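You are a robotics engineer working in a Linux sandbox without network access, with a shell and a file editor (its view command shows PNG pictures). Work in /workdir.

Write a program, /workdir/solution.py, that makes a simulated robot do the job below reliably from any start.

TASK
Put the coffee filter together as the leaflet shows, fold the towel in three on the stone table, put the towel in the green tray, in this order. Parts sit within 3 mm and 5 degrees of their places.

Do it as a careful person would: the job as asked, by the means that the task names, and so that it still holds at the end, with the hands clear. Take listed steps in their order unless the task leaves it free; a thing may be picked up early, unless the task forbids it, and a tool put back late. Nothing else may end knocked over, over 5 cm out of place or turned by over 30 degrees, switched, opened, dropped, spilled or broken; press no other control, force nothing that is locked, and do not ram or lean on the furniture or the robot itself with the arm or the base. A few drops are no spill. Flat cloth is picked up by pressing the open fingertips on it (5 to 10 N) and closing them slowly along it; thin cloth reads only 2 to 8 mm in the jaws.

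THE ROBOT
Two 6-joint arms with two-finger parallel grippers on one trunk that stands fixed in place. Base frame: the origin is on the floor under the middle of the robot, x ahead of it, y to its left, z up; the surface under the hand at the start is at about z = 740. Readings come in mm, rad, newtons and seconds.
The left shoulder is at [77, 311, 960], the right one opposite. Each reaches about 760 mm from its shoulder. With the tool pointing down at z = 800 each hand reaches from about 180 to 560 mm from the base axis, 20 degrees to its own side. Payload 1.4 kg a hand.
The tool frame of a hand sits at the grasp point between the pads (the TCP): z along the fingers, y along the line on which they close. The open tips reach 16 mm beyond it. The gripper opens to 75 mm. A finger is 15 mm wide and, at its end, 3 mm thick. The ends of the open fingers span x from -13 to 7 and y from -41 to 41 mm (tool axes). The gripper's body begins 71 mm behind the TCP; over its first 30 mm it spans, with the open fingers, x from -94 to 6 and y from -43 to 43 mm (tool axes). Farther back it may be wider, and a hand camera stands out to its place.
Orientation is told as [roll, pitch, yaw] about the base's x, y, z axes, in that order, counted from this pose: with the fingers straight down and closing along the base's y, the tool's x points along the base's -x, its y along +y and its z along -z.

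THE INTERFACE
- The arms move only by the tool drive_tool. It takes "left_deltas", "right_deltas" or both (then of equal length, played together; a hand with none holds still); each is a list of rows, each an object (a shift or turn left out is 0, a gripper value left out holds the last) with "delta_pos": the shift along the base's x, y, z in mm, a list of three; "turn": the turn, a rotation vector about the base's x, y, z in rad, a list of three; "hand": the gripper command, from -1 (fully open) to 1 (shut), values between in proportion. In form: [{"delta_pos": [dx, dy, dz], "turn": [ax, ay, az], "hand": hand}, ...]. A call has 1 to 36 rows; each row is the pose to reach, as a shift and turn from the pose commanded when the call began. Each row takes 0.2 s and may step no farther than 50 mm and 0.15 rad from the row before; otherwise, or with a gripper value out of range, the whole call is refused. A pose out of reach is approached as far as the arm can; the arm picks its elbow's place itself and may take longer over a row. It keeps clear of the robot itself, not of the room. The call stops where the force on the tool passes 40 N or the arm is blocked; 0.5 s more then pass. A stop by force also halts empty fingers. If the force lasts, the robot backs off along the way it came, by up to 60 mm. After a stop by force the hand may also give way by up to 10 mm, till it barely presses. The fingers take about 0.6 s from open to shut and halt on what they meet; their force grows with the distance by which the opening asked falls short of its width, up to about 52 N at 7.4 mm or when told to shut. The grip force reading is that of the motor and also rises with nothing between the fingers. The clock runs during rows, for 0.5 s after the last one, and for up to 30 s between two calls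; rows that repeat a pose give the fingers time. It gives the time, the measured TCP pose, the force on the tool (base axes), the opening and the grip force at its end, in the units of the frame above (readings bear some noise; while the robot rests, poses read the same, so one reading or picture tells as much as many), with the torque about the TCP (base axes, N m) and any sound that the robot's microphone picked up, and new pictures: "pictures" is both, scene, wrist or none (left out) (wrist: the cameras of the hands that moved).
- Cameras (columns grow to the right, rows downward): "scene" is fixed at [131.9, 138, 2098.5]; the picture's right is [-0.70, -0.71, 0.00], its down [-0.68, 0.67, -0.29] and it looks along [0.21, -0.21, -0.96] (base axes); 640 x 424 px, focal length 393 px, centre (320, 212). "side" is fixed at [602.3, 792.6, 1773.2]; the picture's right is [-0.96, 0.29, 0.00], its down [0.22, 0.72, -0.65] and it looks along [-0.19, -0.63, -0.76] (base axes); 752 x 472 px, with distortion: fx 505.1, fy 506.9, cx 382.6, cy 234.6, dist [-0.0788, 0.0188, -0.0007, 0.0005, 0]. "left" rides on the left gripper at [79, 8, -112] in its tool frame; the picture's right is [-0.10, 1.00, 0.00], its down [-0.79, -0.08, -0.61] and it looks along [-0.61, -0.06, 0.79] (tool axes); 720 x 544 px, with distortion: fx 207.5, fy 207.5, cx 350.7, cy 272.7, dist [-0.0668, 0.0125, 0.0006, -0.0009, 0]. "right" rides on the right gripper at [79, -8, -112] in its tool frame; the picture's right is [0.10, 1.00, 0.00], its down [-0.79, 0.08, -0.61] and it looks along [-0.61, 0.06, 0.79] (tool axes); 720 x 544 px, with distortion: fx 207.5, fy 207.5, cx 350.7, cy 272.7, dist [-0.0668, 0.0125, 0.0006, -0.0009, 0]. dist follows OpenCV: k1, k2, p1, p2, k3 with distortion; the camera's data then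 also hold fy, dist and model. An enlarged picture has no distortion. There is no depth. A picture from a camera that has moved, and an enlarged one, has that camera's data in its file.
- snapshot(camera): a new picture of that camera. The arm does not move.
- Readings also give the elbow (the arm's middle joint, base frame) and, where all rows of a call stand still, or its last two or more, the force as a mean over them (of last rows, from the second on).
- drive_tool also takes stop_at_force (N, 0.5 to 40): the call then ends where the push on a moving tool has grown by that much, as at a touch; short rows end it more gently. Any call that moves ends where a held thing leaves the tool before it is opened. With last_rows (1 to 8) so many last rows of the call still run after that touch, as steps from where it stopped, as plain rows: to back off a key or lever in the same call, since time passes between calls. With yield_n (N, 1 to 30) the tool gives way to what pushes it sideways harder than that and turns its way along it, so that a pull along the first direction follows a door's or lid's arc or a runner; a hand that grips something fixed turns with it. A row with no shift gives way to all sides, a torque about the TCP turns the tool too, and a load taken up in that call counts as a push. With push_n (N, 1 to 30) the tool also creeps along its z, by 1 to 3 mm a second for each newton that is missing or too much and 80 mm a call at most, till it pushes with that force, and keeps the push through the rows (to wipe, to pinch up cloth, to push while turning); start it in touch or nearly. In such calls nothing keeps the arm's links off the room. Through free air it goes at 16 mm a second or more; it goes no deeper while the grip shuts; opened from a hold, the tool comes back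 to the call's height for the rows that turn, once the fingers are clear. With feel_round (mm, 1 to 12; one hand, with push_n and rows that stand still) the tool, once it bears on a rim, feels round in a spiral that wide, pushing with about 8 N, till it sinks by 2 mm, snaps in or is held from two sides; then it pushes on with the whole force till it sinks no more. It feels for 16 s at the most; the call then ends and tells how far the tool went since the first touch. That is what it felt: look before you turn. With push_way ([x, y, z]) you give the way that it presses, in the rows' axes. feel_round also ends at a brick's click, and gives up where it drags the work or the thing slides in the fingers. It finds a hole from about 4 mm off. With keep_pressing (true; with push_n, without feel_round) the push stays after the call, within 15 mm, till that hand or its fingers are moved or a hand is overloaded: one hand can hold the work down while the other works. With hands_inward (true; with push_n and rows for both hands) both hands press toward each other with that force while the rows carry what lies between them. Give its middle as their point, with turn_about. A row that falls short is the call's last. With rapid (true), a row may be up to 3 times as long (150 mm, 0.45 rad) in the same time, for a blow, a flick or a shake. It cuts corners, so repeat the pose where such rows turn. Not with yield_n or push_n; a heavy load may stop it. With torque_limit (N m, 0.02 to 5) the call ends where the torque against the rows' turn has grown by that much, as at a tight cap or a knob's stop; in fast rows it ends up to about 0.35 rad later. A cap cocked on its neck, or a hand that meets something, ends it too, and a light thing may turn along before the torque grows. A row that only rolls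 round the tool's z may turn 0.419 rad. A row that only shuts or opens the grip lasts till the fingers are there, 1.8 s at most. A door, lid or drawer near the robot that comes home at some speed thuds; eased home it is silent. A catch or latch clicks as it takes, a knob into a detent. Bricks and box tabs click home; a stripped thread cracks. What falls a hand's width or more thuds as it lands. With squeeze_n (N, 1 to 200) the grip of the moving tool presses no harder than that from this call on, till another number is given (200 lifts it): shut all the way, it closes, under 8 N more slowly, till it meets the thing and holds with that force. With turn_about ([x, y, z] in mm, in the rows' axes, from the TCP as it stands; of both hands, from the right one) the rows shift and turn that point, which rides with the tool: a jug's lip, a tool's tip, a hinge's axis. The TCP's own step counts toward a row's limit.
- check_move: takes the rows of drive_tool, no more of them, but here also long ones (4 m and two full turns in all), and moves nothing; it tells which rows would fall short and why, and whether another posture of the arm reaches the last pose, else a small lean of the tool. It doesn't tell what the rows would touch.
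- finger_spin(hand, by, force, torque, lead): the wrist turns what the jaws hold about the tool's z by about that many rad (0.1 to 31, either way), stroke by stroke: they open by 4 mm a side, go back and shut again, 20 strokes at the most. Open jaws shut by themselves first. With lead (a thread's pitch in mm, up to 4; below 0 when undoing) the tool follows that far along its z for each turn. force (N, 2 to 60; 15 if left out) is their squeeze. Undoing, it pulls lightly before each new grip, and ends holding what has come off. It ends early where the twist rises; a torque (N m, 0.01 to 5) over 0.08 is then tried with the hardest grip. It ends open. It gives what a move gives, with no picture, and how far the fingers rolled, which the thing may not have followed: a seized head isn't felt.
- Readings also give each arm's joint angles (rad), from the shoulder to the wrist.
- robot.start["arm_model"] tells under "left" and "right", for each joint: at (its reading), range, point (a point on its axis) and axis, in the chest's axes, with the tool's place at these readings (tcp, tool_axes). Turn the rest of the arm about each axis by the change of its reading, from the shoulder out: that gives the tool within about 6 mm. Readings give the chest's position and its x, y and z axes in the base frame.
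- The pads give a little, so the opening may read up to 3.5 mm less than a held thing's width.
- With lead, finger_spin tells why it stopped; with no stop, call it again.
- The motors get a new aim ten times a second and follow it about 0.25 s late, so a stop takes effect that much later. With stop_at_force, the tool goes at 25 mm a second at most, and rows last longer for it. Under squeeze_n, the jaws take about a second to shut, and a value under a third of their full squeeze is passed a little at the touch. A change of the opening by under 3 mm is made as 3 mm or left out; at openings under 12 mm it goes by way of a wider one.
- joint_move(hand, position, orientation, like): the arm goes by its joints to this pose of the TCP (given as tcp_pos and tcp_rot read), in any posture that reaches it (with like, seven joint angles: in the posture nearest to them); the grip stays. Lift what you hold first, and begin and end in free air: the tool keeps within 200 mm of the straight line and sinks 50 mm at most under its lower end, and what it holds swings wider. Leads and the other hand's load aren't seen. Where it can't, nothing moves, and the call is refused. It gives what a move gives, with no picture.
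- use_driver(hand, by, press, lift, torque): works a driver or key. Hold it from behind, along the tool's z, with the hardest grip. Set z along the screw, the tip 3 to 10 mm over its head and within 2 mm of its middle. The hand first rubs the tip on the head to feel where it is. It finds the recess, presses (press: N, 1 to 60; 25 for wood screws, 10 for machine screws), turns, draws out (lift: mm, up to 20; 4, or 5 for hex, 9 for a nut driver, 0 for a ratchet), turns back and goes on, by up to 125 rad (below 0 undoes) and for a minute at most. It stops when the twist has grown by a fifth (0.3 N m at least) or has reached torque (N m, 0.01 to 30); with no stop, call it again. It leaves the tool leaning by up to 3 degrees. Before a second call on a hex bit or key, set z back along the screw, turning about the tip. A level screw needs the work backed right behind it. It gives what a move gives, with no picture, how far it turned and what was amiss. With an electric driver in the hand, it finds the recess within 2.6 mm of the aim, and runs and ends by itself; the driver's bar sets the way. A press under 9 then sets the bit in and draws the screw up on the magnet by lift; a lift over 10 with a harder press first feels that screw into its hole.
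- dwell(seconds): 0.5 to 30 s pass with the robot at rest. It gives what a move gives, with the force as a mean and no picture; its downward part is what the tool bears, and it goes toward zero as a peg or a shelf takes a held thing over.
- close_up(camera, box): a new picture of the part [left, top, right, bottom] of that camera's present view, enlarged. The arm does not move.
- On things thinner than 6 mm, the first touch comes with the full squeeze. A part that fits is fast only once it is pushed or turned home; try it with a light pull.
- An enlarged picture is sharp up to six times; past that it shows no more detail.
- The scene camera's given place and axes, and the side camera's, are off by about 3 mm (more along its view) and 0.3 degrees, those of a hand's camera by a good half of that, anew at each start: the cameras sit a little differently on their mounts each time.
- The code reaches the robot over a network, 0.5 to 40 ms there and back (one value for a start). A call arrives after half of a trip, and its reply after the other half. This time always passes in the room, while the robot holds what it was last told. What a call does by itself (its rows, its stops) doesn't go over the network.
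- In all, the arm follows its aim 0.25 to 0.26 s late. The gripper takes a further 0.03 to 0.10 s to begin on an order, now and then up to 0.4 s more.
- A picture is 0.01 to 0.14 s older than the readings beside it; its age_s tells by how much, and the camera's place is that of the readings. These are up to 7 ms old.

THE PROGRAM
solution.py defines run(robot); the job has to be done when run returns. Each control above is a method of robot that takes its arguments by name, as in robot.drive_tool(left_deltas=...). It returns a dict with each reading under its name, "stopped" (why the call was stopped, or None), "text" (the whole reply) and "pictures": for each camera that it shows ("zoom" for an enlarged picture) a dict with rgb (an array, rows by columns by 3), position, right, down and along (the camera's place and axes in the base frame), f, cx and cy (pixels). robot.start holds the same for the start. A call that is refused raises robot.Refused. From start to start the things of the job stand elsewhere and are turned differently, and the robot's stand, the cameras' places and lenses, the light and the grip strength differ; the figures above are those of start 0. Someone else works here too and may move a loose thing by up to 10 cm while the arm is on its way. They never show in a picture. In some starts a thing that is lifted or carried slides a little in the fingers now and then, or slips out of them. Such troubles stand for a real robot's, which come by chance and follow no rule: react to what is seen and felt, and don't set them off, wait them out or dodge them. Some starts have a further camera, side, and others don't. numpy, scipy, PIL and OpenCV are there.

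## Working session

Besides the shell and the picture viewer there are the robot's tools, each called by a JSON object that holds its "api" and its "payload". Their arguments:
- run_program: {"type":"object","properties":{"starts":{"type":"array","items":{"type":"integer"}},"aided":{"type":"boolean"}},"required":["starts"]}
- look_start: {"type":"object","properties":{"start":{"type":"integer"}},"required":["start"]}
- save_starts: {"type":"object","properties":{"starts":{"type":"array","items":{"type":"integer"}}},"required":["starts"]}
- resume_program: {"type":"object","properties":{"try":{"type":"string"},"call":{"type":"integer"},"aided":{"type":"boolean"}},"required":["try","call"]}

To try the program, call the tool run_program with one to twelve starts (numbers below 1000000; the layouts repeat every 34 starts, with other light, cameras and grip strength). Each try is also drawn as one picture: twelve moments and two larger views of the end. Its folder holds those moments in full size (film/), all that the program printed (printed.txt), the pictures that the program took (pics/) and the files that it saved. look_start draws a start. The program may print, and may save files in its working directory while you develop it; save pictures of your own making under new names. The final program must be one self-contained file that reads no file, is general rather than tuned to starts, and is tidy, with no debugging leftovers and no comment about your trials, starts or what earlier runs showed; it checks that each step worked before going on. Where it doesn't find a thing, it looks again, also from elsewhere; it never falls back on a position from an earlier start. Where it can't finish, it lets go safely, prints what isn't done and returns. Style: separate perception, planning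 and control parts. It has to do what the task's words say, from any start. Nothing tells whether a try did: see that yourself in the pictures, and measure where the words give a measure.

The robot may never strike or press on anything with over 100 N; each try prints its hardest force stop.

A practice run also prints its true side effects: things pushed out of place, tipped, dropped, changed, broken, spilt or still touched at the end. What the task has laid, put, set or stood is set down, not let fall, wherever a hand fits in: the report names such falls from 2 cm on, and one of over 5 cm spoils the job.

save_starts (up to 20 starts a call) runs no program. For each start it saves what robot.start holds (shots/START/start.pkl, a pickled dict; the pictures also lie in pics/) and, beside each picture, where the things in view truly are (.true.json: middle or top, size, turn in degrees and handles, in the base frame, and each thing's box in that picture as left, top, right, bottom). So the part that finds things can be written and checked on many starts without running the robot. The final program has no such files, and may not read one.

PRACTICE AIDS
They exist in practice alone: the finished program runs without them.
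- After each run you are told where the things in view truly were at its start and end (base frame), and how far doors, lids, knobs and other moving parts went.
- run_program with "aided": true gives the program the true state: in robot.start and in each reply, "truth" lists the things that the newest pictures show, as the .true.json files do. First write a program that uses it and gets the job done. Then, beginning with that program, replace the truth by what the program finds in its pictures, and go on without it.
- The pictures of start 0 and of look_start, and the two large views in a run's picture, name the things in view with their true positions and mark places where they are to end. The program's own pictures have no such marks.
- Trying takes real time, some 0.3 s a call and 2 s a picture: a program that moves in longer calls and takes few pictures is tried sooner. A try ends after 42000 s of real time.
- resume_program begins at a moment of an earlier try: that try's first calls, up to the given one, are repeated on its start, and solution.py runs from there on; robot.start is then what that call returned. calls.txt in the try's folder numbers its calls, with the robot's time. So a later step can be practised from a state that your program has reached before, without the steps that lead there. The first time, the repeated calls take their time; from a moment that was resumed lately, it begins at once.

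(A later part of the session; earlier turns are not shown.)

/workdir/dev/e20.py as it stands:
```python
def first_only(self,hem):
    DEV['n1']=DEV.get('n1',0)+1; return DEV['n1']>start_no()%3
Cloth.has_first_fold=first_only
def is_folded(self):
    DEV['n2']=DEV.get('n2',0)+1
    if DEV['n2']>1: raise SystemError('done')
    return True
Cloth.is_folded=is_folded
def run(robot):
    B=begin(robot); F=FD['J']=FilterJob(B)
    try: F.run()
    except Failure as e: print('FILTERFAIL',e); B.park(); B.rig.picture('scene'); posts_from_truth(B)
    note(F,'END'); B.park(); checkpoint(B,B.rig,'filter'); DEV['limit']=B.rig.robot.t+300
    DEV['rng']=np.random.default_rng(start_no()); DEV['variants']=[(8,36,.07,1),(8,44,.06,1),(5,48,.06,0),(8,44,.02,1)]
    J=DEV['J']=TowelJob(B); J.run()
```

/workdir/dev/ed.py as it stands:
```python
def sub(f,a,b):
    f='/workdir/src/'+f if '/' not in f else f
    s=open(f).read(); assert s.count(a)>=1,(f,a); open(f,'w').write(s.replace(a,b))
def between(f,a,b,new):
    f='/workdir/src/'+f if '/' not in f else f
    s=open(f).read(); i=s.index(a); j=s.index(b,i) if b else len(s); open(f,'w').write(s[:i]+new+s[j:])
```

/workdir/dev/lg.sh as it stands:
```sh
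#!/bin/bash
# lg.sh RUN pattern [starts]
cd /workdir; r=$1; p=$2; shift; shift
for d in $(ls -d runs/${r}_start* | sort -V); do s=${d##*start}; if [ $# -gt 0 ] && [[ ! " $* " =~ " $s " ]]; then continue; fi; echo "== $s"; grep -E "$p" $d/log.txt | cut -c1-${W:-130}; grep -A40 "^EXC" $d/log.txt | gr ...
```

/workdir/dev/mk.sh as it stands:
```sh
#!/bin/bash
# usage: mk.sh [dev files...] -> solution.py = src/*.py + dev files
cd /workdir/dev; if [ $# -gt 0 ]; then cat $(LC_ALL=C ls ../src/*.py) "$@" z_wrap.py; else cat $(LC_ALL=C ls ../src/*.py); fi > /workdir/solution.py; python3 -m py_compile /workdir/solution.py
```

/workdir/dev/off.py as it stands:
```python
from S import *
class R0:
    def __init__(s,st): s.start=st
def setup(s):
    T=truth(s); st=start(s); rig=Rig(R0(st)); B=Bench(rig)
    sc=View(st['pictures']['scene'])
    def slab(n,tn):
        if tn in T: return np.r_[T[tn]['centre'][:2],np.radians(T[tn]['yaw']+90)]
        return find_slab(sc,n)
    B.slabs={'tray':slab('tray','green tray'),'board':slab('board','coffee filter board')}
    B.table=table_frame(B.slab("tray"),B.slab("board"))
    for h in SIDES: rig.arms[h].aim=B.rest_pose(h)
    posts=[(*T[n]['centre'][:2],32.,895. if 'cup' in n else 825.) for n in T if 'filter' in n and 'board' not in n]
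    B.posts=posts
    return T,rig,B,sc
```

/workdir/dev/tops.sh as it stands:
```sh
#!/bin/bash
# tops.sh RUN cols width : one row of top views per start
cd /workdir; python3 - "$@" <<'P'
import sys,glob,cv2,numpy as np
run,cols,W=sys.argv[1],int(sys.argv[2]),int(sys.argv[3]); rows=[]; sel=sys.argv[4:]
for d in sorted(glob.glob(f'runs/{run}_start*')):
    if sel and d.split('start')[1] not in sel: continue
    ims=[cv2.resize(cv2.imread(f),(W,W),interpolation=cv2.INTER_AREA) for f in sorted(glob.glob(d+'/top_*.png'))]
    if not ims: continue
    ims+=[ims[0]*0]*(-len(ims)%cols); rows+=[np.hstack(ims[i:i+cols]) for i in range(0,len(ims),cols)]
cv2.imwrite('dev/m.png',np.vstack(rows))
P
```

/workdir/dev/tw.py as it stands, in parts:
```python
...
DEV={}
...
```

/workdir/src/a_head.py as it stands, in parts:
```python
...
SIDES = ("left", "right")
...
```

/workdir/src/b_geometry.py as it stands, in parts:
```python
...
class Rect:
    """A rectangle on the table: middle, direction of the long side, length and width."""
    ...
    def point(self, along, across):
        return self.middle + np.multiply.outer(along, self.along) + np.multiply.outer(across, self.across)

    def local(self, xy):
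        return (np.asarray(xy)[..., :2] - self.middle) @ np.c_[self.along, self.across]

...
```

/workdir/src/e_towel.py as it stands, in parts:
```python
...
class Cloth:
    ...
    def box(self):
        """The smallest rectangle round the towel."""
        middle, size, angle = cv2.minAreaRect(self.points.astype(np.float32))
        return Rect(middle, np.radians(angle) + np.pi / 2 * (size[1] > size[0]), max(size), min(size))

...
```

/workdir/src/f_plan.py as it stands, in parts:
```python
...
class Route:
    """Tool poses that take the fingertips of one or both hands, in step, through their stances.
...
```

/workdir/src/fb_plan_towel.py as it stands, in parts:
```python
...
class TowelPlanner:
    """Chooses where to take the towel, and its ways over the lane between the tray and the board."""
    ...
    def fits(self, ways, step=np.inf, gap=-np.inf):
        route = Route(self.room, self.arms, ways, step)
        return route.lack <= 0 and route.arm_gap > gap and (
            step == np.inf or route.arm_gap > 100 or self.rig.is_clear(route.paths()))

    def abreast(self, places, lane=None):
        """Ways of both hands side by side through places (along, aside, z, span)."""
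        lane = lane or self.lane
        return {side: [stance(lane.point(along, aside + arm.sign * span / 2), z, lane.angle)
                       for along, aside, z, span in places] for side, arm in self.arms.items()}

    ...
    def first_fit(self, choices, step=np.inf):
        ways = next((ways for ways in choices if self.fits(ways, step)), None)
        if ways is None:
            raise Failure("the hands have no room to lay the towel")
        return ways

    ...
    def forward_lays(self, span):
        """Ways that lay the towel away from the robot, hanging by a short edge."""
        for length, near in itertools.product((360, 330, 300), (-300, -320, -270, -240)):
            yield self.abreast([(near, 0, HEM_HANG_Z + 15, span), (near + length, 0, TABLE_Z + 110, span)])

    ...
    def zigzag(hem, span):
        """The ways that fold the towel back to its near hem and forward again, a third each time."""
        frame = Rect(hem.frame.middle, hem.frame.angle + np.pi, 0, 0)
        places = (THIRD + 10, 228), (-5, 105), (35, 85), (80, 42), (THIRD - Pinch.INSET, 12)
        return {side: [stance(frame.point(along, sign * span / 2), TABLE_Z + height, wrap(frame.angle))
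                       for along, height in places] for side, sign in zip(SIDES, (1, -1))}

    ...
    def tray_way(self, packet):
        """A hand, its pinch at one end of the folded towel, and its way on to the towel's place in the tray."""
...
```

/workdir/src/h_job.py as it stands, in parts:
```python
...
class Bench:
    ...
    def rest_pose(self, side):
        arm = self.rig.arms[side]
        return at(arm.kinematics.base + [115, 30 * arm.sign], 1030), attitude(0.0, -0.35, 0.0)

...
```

```bash
cd /workdir/dev; cat > /tmp/p.py <<'E'
from ed import *
between('./e20.py',"def first_only","def is_folded","")
sub('./e20.py',"    DEV['n2']=DEV.get('n2',0)+1\n","    DEV['n2']=DEV.get('n2',0)+1; b=self.box(); print('PACKET %d x %d fill %.2f'%(b.length,b.width,self.area/b.length/b.width),[(int(s.length),int(s.bend)) for s in self.stripes])\n")
sub('./e20.py',"[(8,36,.07,1),(8,44,.06,1),(5,48,.06,0),(8,44,.02,1)]","[(8,24,.07,1),(8,32,.06,1),(8,32,.06,.5),(8,36,.06,0)]")
sub('./e20.py',"t+300","t+330")
E
PYTHONPATH=. python3 /tmp/p.py; ./mk.sh harness.py cl0.py cl1.py fl.py tw.py e20.py; cat > t26.py <<'E'
from off import *
class H: pass
for s in map(int,sys.argv[1:] or range(34)):
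    T,rig,B,sc=setup(s); rig.is_clear=lambda p:True; t0=time.time()
    P=TowelPlanner(B.room,rig)
    if P.lane is None: print(s,'no lane'); continue
    def stand(w):
        r=Route(P.room,rig.arms,w,np.inf)
        for h in w: rig.arms[h].aim=(r.poses[h][0][-1],r.poses[h][1][-1])
    out=[s,P.lane.middle.round(),round(P.lane.angle,2),int(P.lane.width)]
    for span in (205,235):
        stand(P.abreast([(-90,0,1145,span)]))
        try:
            w=P.first_fit(P.forward_lays(span),40.); a=P.lane.local(np.array(w['left']))[:,0].round(); out.append(a); stand(w)
            h=H(); h.frame=Rect(P.lane.point(a[1]-289,0),P.lane.angle+np.pi,0,0); out.append(P.fits(P.zigzag(h,span),25.))
        except Failure as e: out.append('NOFWD')
    for h in SIDES: rig.arms[h].aim=B.rest_pose(h)
    try: h,p,w=P.tray_way(Rect(P.lane.point(a[1]-289+63,0),P.lane.angle+np.pi/2,280,125)); out+=[h,w[2][3:].round(2)]
    except Failure as e: out.append(str(e))
    print(*out)
E
python3 t26.py
```

```text
0 [511. -70.] -0.04 401 [-240.  120.] True [-240.  120.] True right [-1.45  0.  ]
1 [510. -34.] 0.03 408 [-240.  120.] True [-240.  120.] True right [-1.92  0.5 ]
2 [548. -32.] -0.03 414 [-270.   90.] True [-300.   60.] True right [-1.62  0.25]
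3 [559. -13.] 0.02 415 [-300.   60.] True [-300.   60.] True right [-1.54  0.5 ]
4 [565.   4.] -0.06 410 [-300.   60.] True [-300.   60.] True right [-1.69  0.5 ]
5 [571. -98.] 0.05 416 [-300.   60.] True [-300.   60.] True right [-1.31  0.  ]
6 [594.  11.] -0.03 390 [-300.   60.] True [-300.   60.] True right [-1.48  0.5 ]
7 [559. 104.] 0.01 403 [-300.   60.] True [-300.   60.] True right [-1.52  0.5 ]
8 [578. -12.] 0.05 370 [-300.   60.] True [-300.   60.] True right [-1.43  0.25]
9 [592. -22.] 0.03 412 [-300.   60.] True [-300.   60.] True right [-1.42  0.25]
10 [532. -74.] 0.01 423 [-270.   90.] True [-270.   90.] True right [-1.82  0.5 ]
11 [528. -71.] -0.02 402 [-270.   90.] True [-270.   90.] True right [-1.5   0.25]
12 [506.  37.] -0.07 376 [-240.  120.] True [-240.  120.] True right [-1.55  0.5 ]
13 [587.  41.] 0.04 410 [-300.   60.] True [-300.   60.] True right [-1.82  0.5 ]
14 no lane
15 [575.  -1.] -0.05 414 [-300.   60.] True [-300.   60.] True right [-1.68  0.5 ]
16 [568. -75.] -0.04 405 [-300.   60.] True [-300.   60.] True right [-1.71  0.5 ]
17 [ 525. -110.] 0.0 410 [-270.   90.] True [-270.   90.] True right [-1.57  0.25]
18 [508.  40.] -0.11 355 NOFWD NOFWD right [-1.83  0.5 ]
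19 [512.  -7.] 0.05 417 [-240.  120.] True [-240.  120.] True right [-1.48  0.25]
20 [564.  -0.] 0.04 378 [-300.   60.] True [-300.   60.] True right [-1.64  0.5 ]
21 [576.  90.] -0.02 354 [-300.   60.] True [-300.   60.] True right [-1.54  0.5 ]
22 [575.  -3.] -0.02 359 [-300.   60.] True [-300.   60.] True right [-1.26  0.25]
23 [491.  34.] -0.15 393 NOFWD NOFWD right [-1.78  0.5 ]
24 [524.  -0.] 0.01 402 [-240.  120.] True [-270.   90.] True right [-1.45  0.25]
25 [550. -53.] 0.01 399 [-300.   60.] True [-300.   60.] True right [-1.34  0.25]
26 [559. -37.] -0.08 416 [-270.   90.] True [-270.   90.] True right [-1.61  0.5 ]
27 [580. -24.] 0.08 395 [-300.   60.] True [-300.   60.] True right [-1.5  0.5]
28 [562.  23.] 0.01 414 [-270.   90.] True [-300.   60.] True right [-1.48  0.5 ]
29 [528. -63.] -0.01 414 [-270.   90.] True [-270.   90.] True right [-1.71  0.25]
30 [574.  31.] -0.0 405 [-300.   60.] True [-300.   60.] True right [-1.52  0.5 ]
31 [564. -31.] -0.03 409 [-270.   90.] True [-300.   60.] True right [-1.64  0.5 ]
32 no lane
33 [519. 100.] -0.02 409 [-240.  120.] True [-270.   90.] True right [-1.57  0.5 ]
```

```bash
cd /workdir/dev; cat > /tmp/p.py <<'E'
from ed import *
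sub('fb_plan_towel.py',"itertools.product((360, 330, 300), (-300, -320, -270, -240))","itertools.product((360, 330, 300), range(-300, -149, 20))")
E
PYTHONPATH=. python3 /tmp/p.py; ./mk.sh harness.py cl0.py cl1.py fl.py tw.py e20.py; python3 t26.py 18 23 0; python3 - <<'E'
from off import *
for s in (14,32):
    T,rig,B,sc=setup(s); print(s,B.slabs,B.table.middle,B.table.angle,T['towel']['centre'],T['stone table'])
E
python3 mont.py 2 640 ../shots/14/pics/*scene.png ../shots/32/pics/*scene.png
```

```text
18 [508.  40.] -0.11 355 [-220.  140.] False [-220.  140.] False right [-1.83  0.5 ]
23 [491.  34.] -0.15 393 [-180.  150.] True [-180.  150.] True right [-1.78  0.5 ]
0 [511. -70.] -0.04 401 [-240.  120.] True [-260.  100.] True right [-1.45  0.  ]
14 {'tray': array([  35.  , -461.  ,   -0.77]), 'board': array([ 426.  , -105.  ,   -0.79])} [ 274.26 -331.06] -0.8322180051511059 [319.0, -360.0, 762.0] {'name': 'stone table', 'top': [350.0, -421.0, 740.0], 'size': [1190.0, 780.0], 'yaw': -135.0}
32 {'tray': array([ 141.  , -505.  ,   -0.58]), 'board': array([ 571.65, -133.86,   -0.85])} [ 398.76 -368.67] -0.8594830609488019 [334.0, -346.0, 768.0] {'name': 'stone table', 'top': [456.0, -456.0, 740.0], 'size': [1190.0, 780.0], 'yaw': -135.0}
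```

View /workdir/dev/m.png

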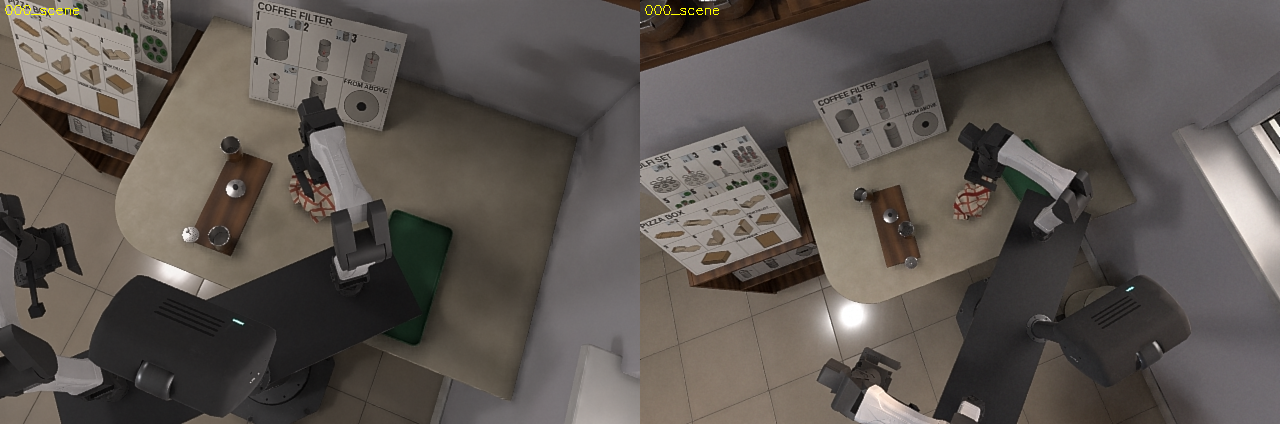

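{"api": "run_program", "payload": {"starts": [1,3,9,10,17,18,19,20,21,23,26,27], "aided": true}}

```text
start 1: the program ran to its end; ended at 547 s after 397 calls; force stops 0; side effects: none; picture: runs/031_start1/film.png
truly, at the start (base frame, mm): plain filter cup middle [474.0, 285.0, 777.0], turned 165.0 degrees; pierced filter chamber middle [317.0, 235.0, 782.0], turned 90.0 degrees; filter plunger middle [238.0, 181.0, 773.0], turned -36.0 degrees; filter lid middle [428.0, 164.0, 760.0], turned -167.0 degrees; towel middle [431.0, -143.0, 763.0], its own corners [[503.0, -146.0, 741.0], [474.0, -235.0, 741.0], [437.0, -254.0, 765.0], [358.0, -108.0, 741.0]], 23% lying open; stone table top [545.0, -100.0, 740.0], turned -90.0 degrees; towel tray top [370.0, -391.0, 744.0], turned -110.0 degrees; green tray middle [370.0, -391.0, 751.0], turned -110.0 degrees; coffee filter board middle [352.0, 235.0, 744.0], turned -90.0 degrees
truly, at the end (base frame, mm): plain filter cup middle [477.0, 286.0, 777.0], turned 164.0 degrees; pierced filter chamber middle [477.0, 286.0, 833.0], turned 114.0 degrees; filter plunger middle [477.0, 285.0, 831.0], turned 42.0 degrees; filter lid middle [477.0, 286.0, 873.0], turned -148.0 degrees; towel middle [361.0, -46.0, 743.0], its own corners [[354.0, 99.0, 742.0], [369.0, -171.0, 757.0], [515.0, -187.0, 741.0], [516.0, 88.0, 749.0]], 69% lying open; stone table top [545.0, -100.0, 740.0], turned -90.0 degrees; towel tray top [370.0, -391.0, 744.0], turned -110.0 degrees; green tray middle [370.0, -391.0, 751.0], turned -110.0 degrees; coffee filter board middle [352.0, 235.0, 744.0], turned -90.0 degrees

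start 3: the program ran to its end; ended at 574 s after 422 calls; force stops 0; side effects: none; picture: runs/031_start3/film.png
truly, at the start (base frame, mm): plain filter cup middle [529.0, 259.0, 777.0], turned 46.0 degrees; pierced filter chamber middle [270.0, 186.0, 778.0], turned 159.0 degrees; filter plunger middle [275.0, 320.0, 773.0], turned -148.0 degrees; filter lid middle [423.0, 205.0, 761.0], turned -79.0 degrees; towel middle [511.0, -59.0, 766.0], its own corners [[550.0, -69.0, 741.0], [499.0, -154.0, 741.0], [540.0, -127.0, 770.0], [462.0, 35.0, 741.0]], 17% lying open; stone table top [595.0, -50.0, 740.0], turned -90.0 degrees; towel tray top [417.0, -341.0, 744.0], turned -88.0 degrees; coffee filter board middle [402.0, 267.0, 744.0], turned -93.0 degrees; green tray middle [417.0, -341.0, 751.0], turned -88.0 degrees
truly, at the end (base frame, mm): plain filter cup middle [466.0, 273.0, 777.0], turned 49.0 degrees; pierced filter chamber middle [465.0, 273.0, 833.0], turned -152.0 degrees; filter plunger middle [464.0, 272.0, 831.0], turned 156.0 degrees; filter lid middle [465.0, 273.0, 873.0], turned -67.0 degrees; towel middle [404.0, -26.0, 743.0], its own corners [[416.0, 108.0, 751.0], [419.0, -149.0, 748.0], [553.0, -168.0, 743.0], [534.0, 96.0, 741.0]], 66% lying open; stone table top [595.0, -50.0, 740.0], turned -90.0 degrees; towel tray top [417.0, -341.0, 744.0], turned -88.0 degrees; green tray middle [417.0, -341.0, 751.0], turned -88.0 degrees; coffee filter board middle [402.0, 267.0, 744.0], turned -93.0 degrees

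start 9: the program ran to its end; ended at 581 s after 444 calls; force stops 0; side effects: none; picture: runs/031_start9/film.png
truly, at the start (base frame, mm): plain filter cup middle [554.0, 298.0, 777.0], turned -171.0 degrees; pierced filter chamber middle [398.0, 247.0, 782.0], turned 94.0 degrees; filter plunger middle [271.0, 202.0, 770.0], turned 70.0 degrees; filter lid middle [291.0, 314.0, 759.0], turned -177.0 degrees; towel middle [346.0, -33.0, 758.0], its own corners [[423.0, -16.0, 741.0], [453.0, -107.0, 741.0], [405.0, -119.0, 772.0], [238.0, -23.0, 750.0]], 25% lying open; stone table top [595.0, -50.0, 740.0], turned -90.0 degrees; towel tray top [453.0, -388.0, 744.0], turned -81.0 degrees; coffee filter board middle [433.0, 249.0, 744.0], turned -86.0 degrees
truly, at the end (base frame, mm): plain filter cup middle [487.0, 286.0, 777.0], turned -174.0 degrees; pierced filter chamber middle [486.0, 287.0, 833.0], turned 98.0 degrees; filter plunger middle [485.0, 286.0, 831.0], turned 148.0 degrees; filter lid middle [485.0, 287.0, 873.0], turned 121.0 degrees; towel middle [440.0, -25.0, 744.0], its own corners [[435.0, -160.0, 743.0], [450.0, 115.0, 745.0], [577.0, 122.0, 741.0], [555.0, -160.0, 741.0]], 58% lying open; stone table top [595.0, -50.0, 740.0], turned -90.0 degrees; towel tray top [453.0, -388.0, 744.0], turned -81.0 degrees; green tray middle [453.0, -388.0, 751.0], turned -81.0 degrees; coffee filter board middle [433.0, 249.0, 744.0], turned -86.0 degrees

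start 10: the program ran to its end; ended at 655 s after 505 calls; force stops 0; side effects: none; picture: runs/031_start10/film.png
truly, at the start (base frame, mm): plain filter cup middle [511.0, 220.0, 777.0], turned -24.0 degrees; pierced filter chamber middle [294.0, 216.0, 782.0], turned -155.0 degrees; filter plunger middle [509.0, 129.0, 771.0], turned 77.0 degrees; filter lid middle [414.0, 207.0, 761.0], turned 88.0 degrees; towel middle [448.0, -122.0, 766.0], its own corners [[490.0, -137.0, 741.0], [479.0, -233.0, 741.0], [466.0, -190.0, 757.0], [443.0, 1.0, 741.0]], 18% lying open; stone table top [545.0, -100.0, 740.0], turned -90.0 degrees; towel tray top [386.0, -439.0, 744.0], turned -104.0 degrees; coffee filter board middle [379.0, 208.0, 744.0], turned -92.0 degrees; green tray middle [386.0, -439.0, 751.0], turned -104.0 degrees
truly, at the end (base frame, mm): plain filter cup middle [486.0, 233.0, 777.0], turned -6.0 degrees; pierced filter chamber middle [486.0, 233.0, 833.0], turned -113.0 degrees; filter plunger middle [484.0, 233.0, 831.0], turned 90.0 degrees; filter lid middle [486.0, 233.0, 873.0], turned 58.0 degrees; towel middle [383.0, -62.0, 743.0], its own corners [[461.0, 47.0, 741.0], [426.0, -202.0, 746.0], [319.0, -203.0, 741.0], [324.0, 82.0, 741.0]], 35% lying open; stone table top [545.0, -100.0, 740.0], turned -90.0 degrees; towel tray top [386.0, -439.0, 744.0], turned -104.0 degrees; coffee filter board middle [380.0, 208.0, 744.0], turned -92.0 degrees; green tray middle [386.0, -439.0, 751.0], turned -104.0 degrees

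start 17: the program ran to its end; ended at 767 s after 575 calls; force stops 0; side effects: checked towel is still touched; picture: runs/031_start17/film.png
truly, at the start (base frame, mm): plain filter cup middle [533.0, 164.0, 776.0], turned -52.0 degrees; pierced filter chamber middle [339.0, 163.0, 782.0], turned 92.0 degrees; filter plunger middle [216.0, 98.0, 771.0], turned 155.0 degrees; filter lid middle [409.0, 165.0, 761.0], turned 92.0 degrees; towel middle [385.0, -124.0, 770.0], its own corners [[435.0, -132.0, 741.0], [400.0, -218.0, 741.0], [434.0, -193.0, 776.0], [354.0, -11.0, 741.0]], 16% lying open; stone table top [545.0, -150.0, 740.0], turned -90.0 degrees; towel tray top [376.0, -465.0, 744.0], turned -90.0 degrees; coffee filter board middle [374.0, 164.0, 744.0], turned -88.0 degrees; green tray middle [376.0, -465.0, 751.0], turned -90.0 degrees
truly, at the end (base frame, mm): plain filter cup middle [476.0, 199.0, 777.0], turned -32.0 degrees; pierced filter chamber middle [477.0, 199.0, 833.0], turned 104.0 degrees; filter plunger middle [476.0, 198.0, 831.0], turned 167.0 degrees; filter lid middle [478.0, 199.0, 873.0], turned 66.0 degrees; towel middle [287.0, -160.0, 751.0], its own corners [[267.0, -310.0, 741.0], [353.0, -293.0, 746.0], [262.0, 60.0, 741.0], [389.0, -20.0, 742.0]], 48% lying open; stone table top [545.0, -150.0, 740.0], turned -90.0 degrees; towel tray top [376.0, -465.0, 744.0], turned -90.0 degrees; coffee filter board middle [374.0, 164.0, 744.0], turned -88.0 degrees; green tray middle [376.0, -465.0, 751.0], turned -90.0 degrees

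start 18: the program ran to its end; ended at 645 s after 460 calls; force stops 0; side effects: checked towel is still touched; picture: runs/031_start18/film.png
truly, at the start (base frame, mm): plain filter cup middle [522.0, 301.0, 777.0], turned 0.0 degrees; pierced filter chamber middle [450.0, 219.0, 778.0], turned 78.0 degrees; filter plunger middle [273.0, 354.0, 773.0], turned -101.0 degrees; filter lid middle [354.0, 268.0, 761.0], turned 75.0 degrees; towel middle [335.0, 17.0, 764.0], its own corners [[394.0, 20.0, 741.0], [385.0, -72.0, 741.0], [361.0, -94.0, 742.0], [269.0, 21.0, 757.0]], 18% lying open; stone table top [545.0, 0.0, 740.0], turned -90.0 degrees; towel tray top [370.0, -239.0, 744.0], turned -105.0 degrees; coffee filter board middle [385.0, 307.0, 744.0], turned -94.0 degrees; green tray middle [370.0, -239.0, 751.0], turned -105.0 degrees
truly, at the end (base frame, mm): plain filter cup middle [481.0, 304.0, 777.0], turned 26.0 degrees; pierced filter chamber middle [481.0, 304.0, 833.0], turned 92.0 degrees; filter plunger middle [481.0, 303.0, 831.0], turned -163.0 degrees; filter lid middle [481.0, 304.0, 873.0], turned 79.0 degrees; towel middle [298.0, -16.0, 756.0], its own corners [[290.0, -3.0, 769.0], [370.0, 63.0, 740.0], [373.0, -2.0, 741.0], [203.0, -28.0, 741.0]], 25% lying open; stone table top [545.0, 0.0, 740.0], turned -90.0 degrees; towel tray top [370.0, -239.0, 744.0], turned -105.0 degrees; coffee filter board middle [385.0, 307.0, 744.0], turned -94.0 degrees; green tray middle [370.0, -239.0, 751.0], turned -105.0 degrees

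start 19: the program ran to its end; ended at 657 s after 465 calls; force stops 1, the hardest at 41 N; side effects: checked towel is still touched; picture: runs/031_start19/film.png
truly, at the start (base frame, mm): plain filter cup middle [247.0, 187.0, 774.0], turned -2.0 degrees; pierced filter chamber middle [344.0, 296.0, 782.0], turned 2.0 degrees; filter plunger middle [257.0, 329.0, 773.0], turned 26.0 degrees; filter lid middle [422.0, 345.0, 758.0], turned 4.0 degrees; towel middle [381.0, -62.0, 764.0], its own corners [[422.0, -57.0, 741.0], [394.0, -155.0, 741.0], [406.0, -154.0, 761.0], [314.0, -8.0, 773.0]], 18% lying open; stone table top [545.0, -50.0, 740.0], turned -90.0 degrees; towel tray top [380.0, -394.0, 744.0], turned -85.0 degrees; coffee filter board middle [349.0, 266.0, 744.0], turned -90.0 degrees; green tray middle [380.0, -394.0, 751.0], turned -85.0 degrees
truly, at the end (base frame, mm): plain filter cup middle [410.0, 265.0, 777.0], turned 4.0 degrees; pierced filter chamber middle [410.0, 264.0, 833.0], turned -7.0 degrees; filter plunger middle [409.0, 264.0, 831.0], turned -48.0 degrees; filter lid middle [410.0, 265.0, 873.0], turned -7.0 degrees; towel middle [267.0, 54.0, 753.0], its own corners [[179.0, 163.0, 745.0], [353.0, 132.0, 741.0], [280.0, -140.0, 744.0], [399.0, -55.0, 752.0]], 42% lying open; stone table top [545.0, -50.0, 740.0], turned -90.0 degrees; towel tray top [380.0, -394.0, 744.0], turned -85.0 degrees; coffee filter board middle [349.0, 266.0, 744.0], turned -90.0 degrees; green tray middle [380.0, -394.0, 751.0], turned -85.0 degrees

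start 20: the program ran to its end; ended at 594 s after 436 calls; force stops 0; side effects: checked towel is still touched; picture: runs/031_start20/film.png
truly, at the start (base frame, mm): plain filter cup middle [465.0, 303.0, 777.0], turned -28.0 degrees; pierced filter chamber middle [340.0, 330.0, 779.0], turned 102.0 degrees; filter plunger middle [297.0, 217.0, 773.0], turned 76.0 degrees; filter lid middle [392.0, 197.0, 761.0], turned -38.0 degrees; towel middle [502.0, -46.0, 761.0], its own corners [[542.0, -58.0, 741.0], [489.0, -134.0, 745.0], [522.0, -134.0, 763.0], [519.0, 75.0, 741.0]], 19% lying open; stone table top [595.0, -50.0, 740.0], turned -90.0 degrees; towel tray top [427.0, -311.0, 744.0], turned -94.0 degrees; coffee filter board middle [403.0, 258.0, 744.0], turned -83.0 degrees; green tray middle [427.0, -311.0, 751.0], turned -94.0 degrees
truly, at the end (base frame, mm): plain filter cup middle [468.0, 304.0, 777.0], turned -29.0 degrees; pierced filter chamber middle [467.0, 304.0, 833.0], turned 97.0 degrees; filter plunger middle [466.0, 303.0, 831.0], turned 106.0 degrees; filter lid middle [467.0, 304.0, 873.0], turned -19.0 degrees; towel middle [304.0, 113.0, 783.0], its own corners [[315.0, 84.0, 750.0], [285.0, 148.0, 957.0], [260.0, 61.0, 741.0], [404.0, -30.0, 742.0]], 34% lying open; stone table top [595.0, -50.0, 740.0], turned -90.0 degrees; towel tray top [427.0, -311.0, 744.0], turned -94.0 degrees; coffee filter board middle [403.0, 258.0, 744.0], turned -83.0 degrees; green tray middle [427.0, -311.0, 751.0], turned -94.0 degrees

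start 21: the program ran to its end; ended at 652 s after 503 calls; force stops 0; side effects: checked towel is still touched; picture: runs/031_start21/film.png
truly, at the start (base frame, mm): plain filter cup middle [505.0, 348.0, 777.0], turned 122.0 degrees; pierced filter chamber middle [379.0, 295.0, 782.0], turned -157.0 degrees; filter plunger middle [305.0, 430.0, 771.0], turned 129.0 degrees; filter lid middle [268.0, 295.0, 758.0], turned -113.0 degrees; towel middle [484.0, 71.0, 764.0], its own corners [[532.0, 60.0, 741.0], [515.0, -48.0, 741.0], [507.0, -15.0, 758.0], [495.0, 210.0, 741.0]], 21% lying open; stone table top [595.0, 50.0, 740.0], turned -90.0 degrees; towel tray top [420.0, -183.0, 744.0], turned -88.0 degrees; coffee filter board middle [432.0, 350.0, 744.0], turned -93.0 degrees; green tray middle [420.0, -183.0, 751.0], turned -88.0 degrees
truly, at the end (base frame, mm): plain filter cup middle [471.0, 348.0, 777.0], turned 123.0 degrees; pierced filter chamber middle [470.0, 348.0, 833.0], turned -148.0 degrees; filter plunger middle [468.0, 348.0, 831.0], turned 106.0 degrees; filter lid middle [469.0, 348.0, 873.0], turned -38.0 degrees; towel middle [315.0, 93.0, 752.0], its own corners [[339.0, 268.0, 794.0], [446.0, 97.0, 745.0], [334.0, -96.0, 765.0], [304.0, 68.0, 743.0]], 39% lying open; stone table top [595.0, 50.0, 740.0], turned -90.0 degrees; towel tray top [420.0, -183.0, 744.0], turned -88.0 degrees; coffee filter board middle [433.0, 350.0, 744.0], turned -92.0 degrees; green tray middle [420.0, -183.0, 751.0], turned -88.0 degrees

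start 23: the program ran to its end; ended at 754 s after 631 calls; force stops 0; side effects: checked towel is still touched; picture: runs/031_start23/film.png
truly, at the start (base frame, mm): plain filter cup middle [554.0, 230.0, 774.0], turned -28.0 degrees; pierced filter chamber middle [332.0, 367.0, 782.0], turned -103.0 degrees; filter plunger middle [265.0, 301.0, 773.0], turned -111.0 degrees; filter lid middle [435.0, 310.0, 761.0], turned 80.0 degrees; towel middle [421.0, -11.0, 763.0], its own corners [[475.0, -23.0, 741.0], [427.0, -109.0, 741.0], [452.0, -87.0, 771.0], [406.0, 109.0, 741.0]], 20% lying open; stone table top [545.0, 0.0, 740.0], turned -90.0 degrees; towel tray top [361.0, -253.0, 744.0], turned -102.0 degrees; coffee filter board middle [400.0, 316.0, 744.0], turned -100.0 degrees; green tray middle [361.0, -253.0, 751.0], turned -102.0 degrees
truly, at the end (base frame, mm): plain filter cup middle [551.0, 321.0, 777.0], turned -22.0 degrees; pierced filter chamber middle [552.0, 321.0, 833.0], turned -130.0 degrees; filter plunger middle [553.0, 322.0, 831.0], turned -170.0 degrees; filter lid middle [552.0, 321.0, 873.0], turned 101.0 degrees; towel middle [485.0, 166.0, 929.0], its own corners [[492.0, 123.0, 885.0], [504.0, 173.0, 1158.0], [399.0, 165.0, 810.0], [539.0, 190.0, 741.0]], 16% lying open; stone table top [545.0, 0.0, 740.0], turned -90.0 degrees; towel tray top [361.0, -253.0, 744.0], turned -102.0 degrees; coffee filter board middle [401.0, 316.0, 744.0], turned -100.0 degrees; green tray middle [361.0, -253.0, 751.0], turned -102.0 degrees

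start 26: the program ran to its end; ended at 638 s after 508 calls; force stops 0; side effects: none; picture: runs/031_start26/film.png
truly, at the start (base frame, mm): plain filter cup middle [471.0, 193.0, 775.0], turned 101.0 degrees; pierced filter chamber middle [300.0, 181.0, 780.0], turned -120.0 degrees; filter plunger middle [266.0, 315.0, 770.0], turned 42.0 degrees; filter lid middle [468.0, 271.0, 761.0], turned 94.0 degrees; towel middle [447.0, -4.0, 765.0], its own corners [[497.0, -13.0, 741.0], [463.0, -102.0, 741.0], [459.0, -91.0, 743.0], [472.0, 127.0, 741.0]], 20% lying open; stone table top [595.0, -50.0, 740.0], turned -90.0 degrees; towel tray top [384.0, -338.0, 744.0], turned -92.0 degrees; coffee filter board middle [433.0, 269.0, 744.0], turned -86.0 degrees; green tray middle [384.0, -338.0, 751.0], turned -92.0 degrees
truly, at the end (base frame, mm): plain filter cup middle [393.0, 269.0, 777.0], turned 109.0 degrees; pierced filter chamber middle [393.0, 269.0, 833.0], turned -100.0 degrees; filter plunger middle [395.0, 268.0, 831.0], turned -69.0 degrees; filter lid middle [393.0, 269.0, 873.0], turned 128.0 degrees; towel middle [410.0, -25.0, 747.0], its own corners [[387.0, -128.0, 747.0], [448.0, 96.0, 743.0], [550.0, 83.0, 744.0], [497.0, -91.0, 755.0]], 44% lying open; stone table top [595.0, -50.0, 740.0], turned -90.0 degrees; towel tray top [384.0, -338.0, 744.0], turned -92.0 degrees; green tray middle [384.0, -338.0, 751.0], turned -92.0 degrees; coffee filter board middle [433.0, 269.0, 744.0], turned -86.0 degrees

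start 27: the program ran to its end; ended at 501 s after 380 calls; force stops 0; side effects: checked towel on the floor; picture: runs/031_start27/film.png
truly, at the start (base frame, mm): plain filter cup middle [561.0, 306.0, 777.0], turned 25.0 degrees; pierced filter chamber middle [379.0, 333.0, 779.0], turned 113.0 degrees; filter plunger middle [323.0, 207.0, 773.0], turned 38.0 degrees; filter lid middle [463.0, 280.0, 761.0], turned 111.0 degrees; towel middle [450.0, -65.0, 763.0], its own corners [[494.0, -65.0, 741.0], [452.0, -147.0, 741.0], [484.0, -141.0, 759.0], [450.0, 40.0, 741.0]], 20% lying open; stone table top [595.0, -50.0, 740.0], turned -90.0 degrees; towel tray top [430.0, -336.0, 744.0], turned -86.0 degrees; green tray middle [430.0, -336.0, 751.0], turned -86.0 degrees; coffee filter board middle [430.0, 267.0, 744.0], turned -69.0 degrees
truly, at the end (base frame, mm): plain filter cup middle [394.0, 252.0, 777.0], turned 99.0 degrees; pierced filter chamber middle [340.0, 382.0, 768.0], turned 43.0 degrees; filter plunger middle [323.0, 207.0, 773.0], turned 38.0 degrees; filter lid middle [463.0, 280.0, 761.0], turned 112.0 degrees; towel middle [233.0, 251.0, 16.0], its own corners [[100.0, 381.0, 1.0], [232.0, 197.0, 14.0], [354.0, 116.0, 5.0], [173.0, 278.0, 16.0]], 23% lying open; stone table top [595.0, -50.0, 740.0], turned -90.0 degrees; towel tray top [430.0, -336.0, 744.0], turned -86.0 degrees; green tray middle [430.0, -336.0, 751.0], turned -86.0 degrees; coffee filter board middle [430.0, 267.0, 744.0], turned -68.0 degrees
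```

```bash
cd /workdir; grep -h "^PINCH" runs/031_start*/log.txt | awk '{k=$4" "$5; n[k]++; if ($9>0.6) ok[k]++} END{for(k in n) print k, ok[k]"/"n[k]}' | sort; W=120 dev/lg.sh 031 'TROUBLE|FILTERFAIL|PACKET|CHECKPOINT (fil|f_)' | sed 's/run>run>run>//' | cut -c1-110; for d in runs/031_start*; do echo -n "${d##*start}:$(ls $d/top_*.png | wc -l) "; done
```

```text
end V- 13/16
flat V0 20/27
flat V1 23/29
flat V2 16/24
flat V3 21/24
tip V- 48/48
== 1
CHECKPOINT filter 204
from_table>dev_sv>    if self.rig.robot.t>DEV.get('limit',1e9): raise SystemError('time')>SystemError: time>
== 3
CHECKPOINT filter 229
from_table>dev_sv>    if self.rig.robot.t>DEV.get('limit',1e9): raise SystemError('time')>SystemError: time>
== 9
CHECKPOINT filter 250
from_table>dev_sv>    if self.rig.robot.t>DEV.get('limit',1e9): raise SystemError('time')>SystemError: time>
== 10
CHECKPOINT filter 326
CHECKPOINT f_505 505
from_table>dev_sv>    if self.rig.robot.t>DEV.get('limit',1e9): raise SystemError('time')>SystemError: time>
== 17
CHECKPOINT filter 361
dev_g>    if J.rig.robot.t>DEV.get('limit',1e9)+60: raise SystemError('time')>SystemError: time>
== 18
CHECKPOINT filter 224
TROUBLE #299 the hands have no room to lay the towel run>from_both_hands>lift>go>first_fit
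dev_g>    if J.rig.robot.t>DEV.get('limit',1e9)+60: raise SystemError('time')>SystemError: time>
== 19
CHECKPOINT filter 235
dev_g>    if J.rig.robot.t>DEV.get('limit',1e9)+60: raise SystemError('time')>SystemError: time>
== 20
CHECKPOINT filter 212
dev_g>    if J.rig.robot.t>DEV.get('limit',1e9)+60: raise SystemError('time')>SystemError: time>
== 21
CHECKPOINT filter 268
dev_g>    if J.rig.robot.t>DEV.get('limit',1e9)+60: raise SystemError('time')>SystemError: time>
== 23
CHECKPOINT filter 387
TROUBLE #462 the hands have no room to lay the towel run>from_both_hands>lift>go>first_fit
dev_g>    if J.rig.robot.t>DEV.get('limit',1e9)+60: raise SystemError('time')>SystemError: time>
== 26
CHECKPOINT filter 319
TROUBLE #453 the hands have no room to lay the towel run>from_both_hands>lift>go>first_fit
from_table>dev_sv>    if self.rig.robot.t>DEV.get('limit',1e9): raise SystemError('time')>SystemError: time>
== 27
FILTERFAIL a part of the filter is not to be found upright
CHECKPOINT filter 259
TROUBLE #372 the towel is not to be seen run>from_table>survey
TROUBLE #373 the towel is not to be seen run>from_table>survey
TROUBLE #374 the towel is not to be seen run>from_table>survey
TROUBLE #375 the towel is not to be seen run>from_table>survey
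TROUBLE #376 the towel is not to be seen run>from_table>survey
TROUBLE #377 the towel is not to be seen run>from_table>survey
TROUBLE #378 the towel is not to be seen run>from_table>survey
TROUBLE #379 the towel is not to be seen run>from_table>survey
from_table>dev_sv>survey>    raise Failure("the towel is not to be seen")><run_path>.Failure: the towel is not
1:16 10:14 17:14 18:17 19:16 20:16 21:20 23:15 26:19 27:9 3:19 9:15 
```

```bash
cd /workdir; ./dev/tops.sh 031 8 245 1 3 9 10
```

```text
(no output)
```

View /workdir/dev/m.png

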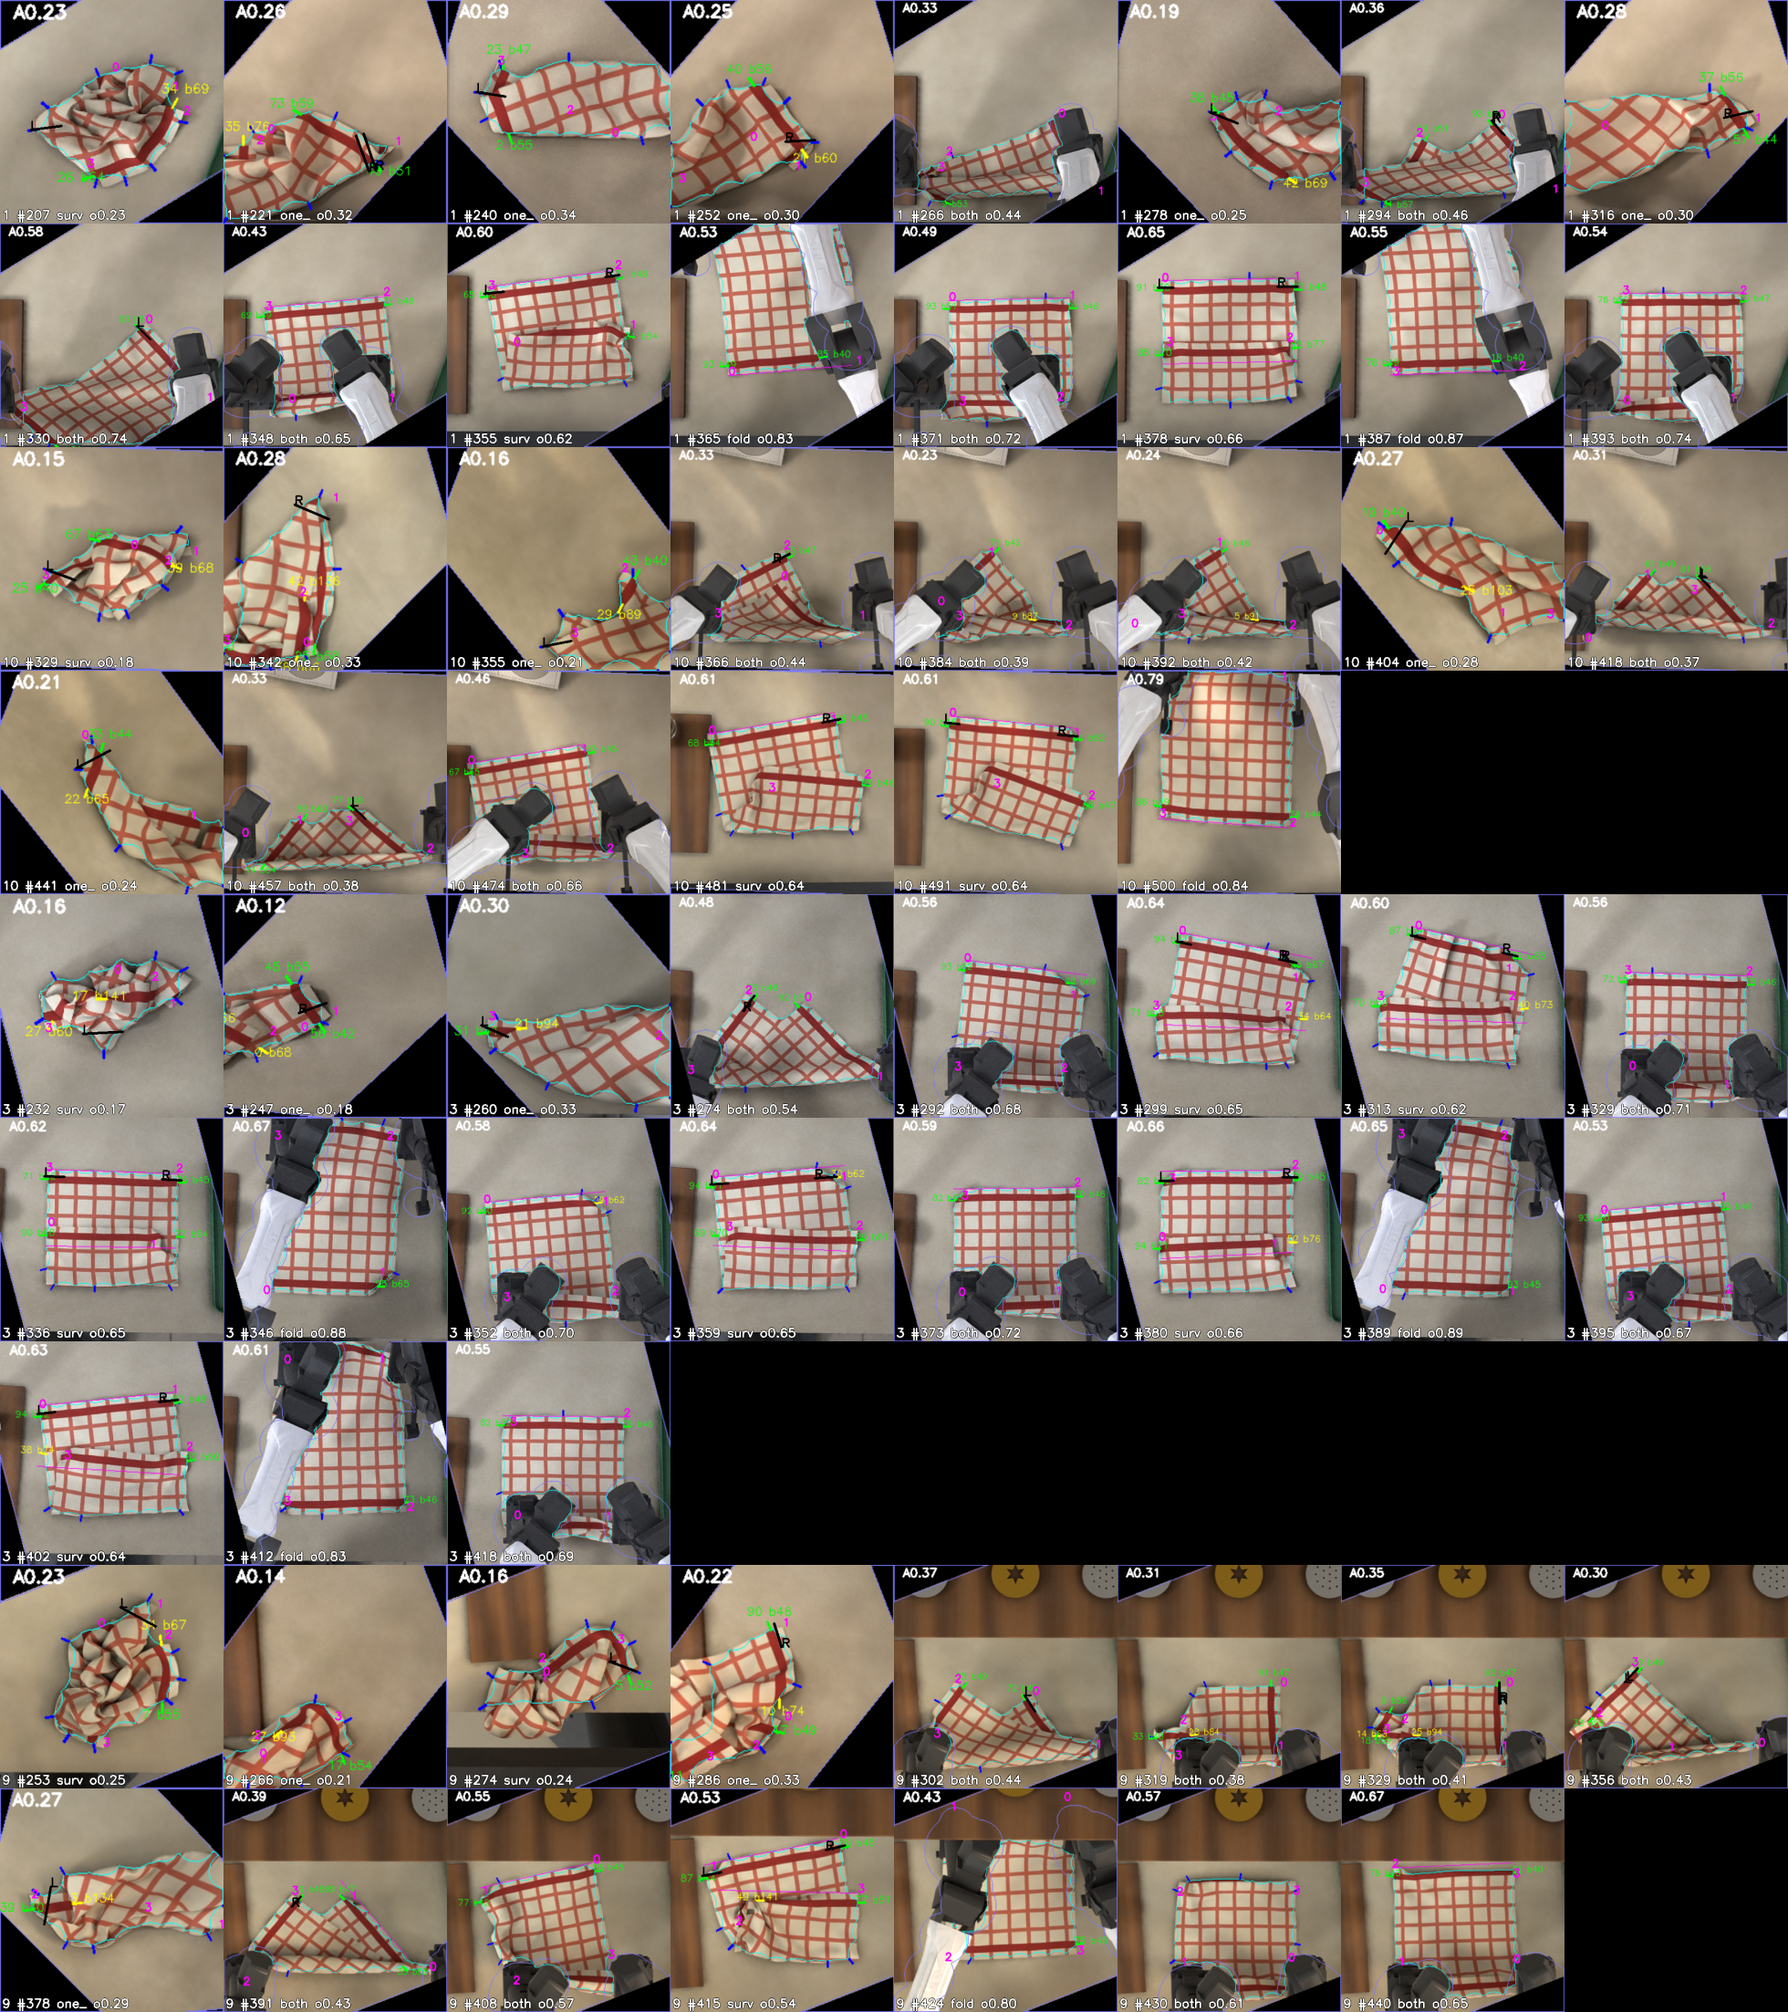

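```bash
cd /workdir; ./dev/tops.sh 031 8 235 17 18 19 20
```

```text
(no output)
```

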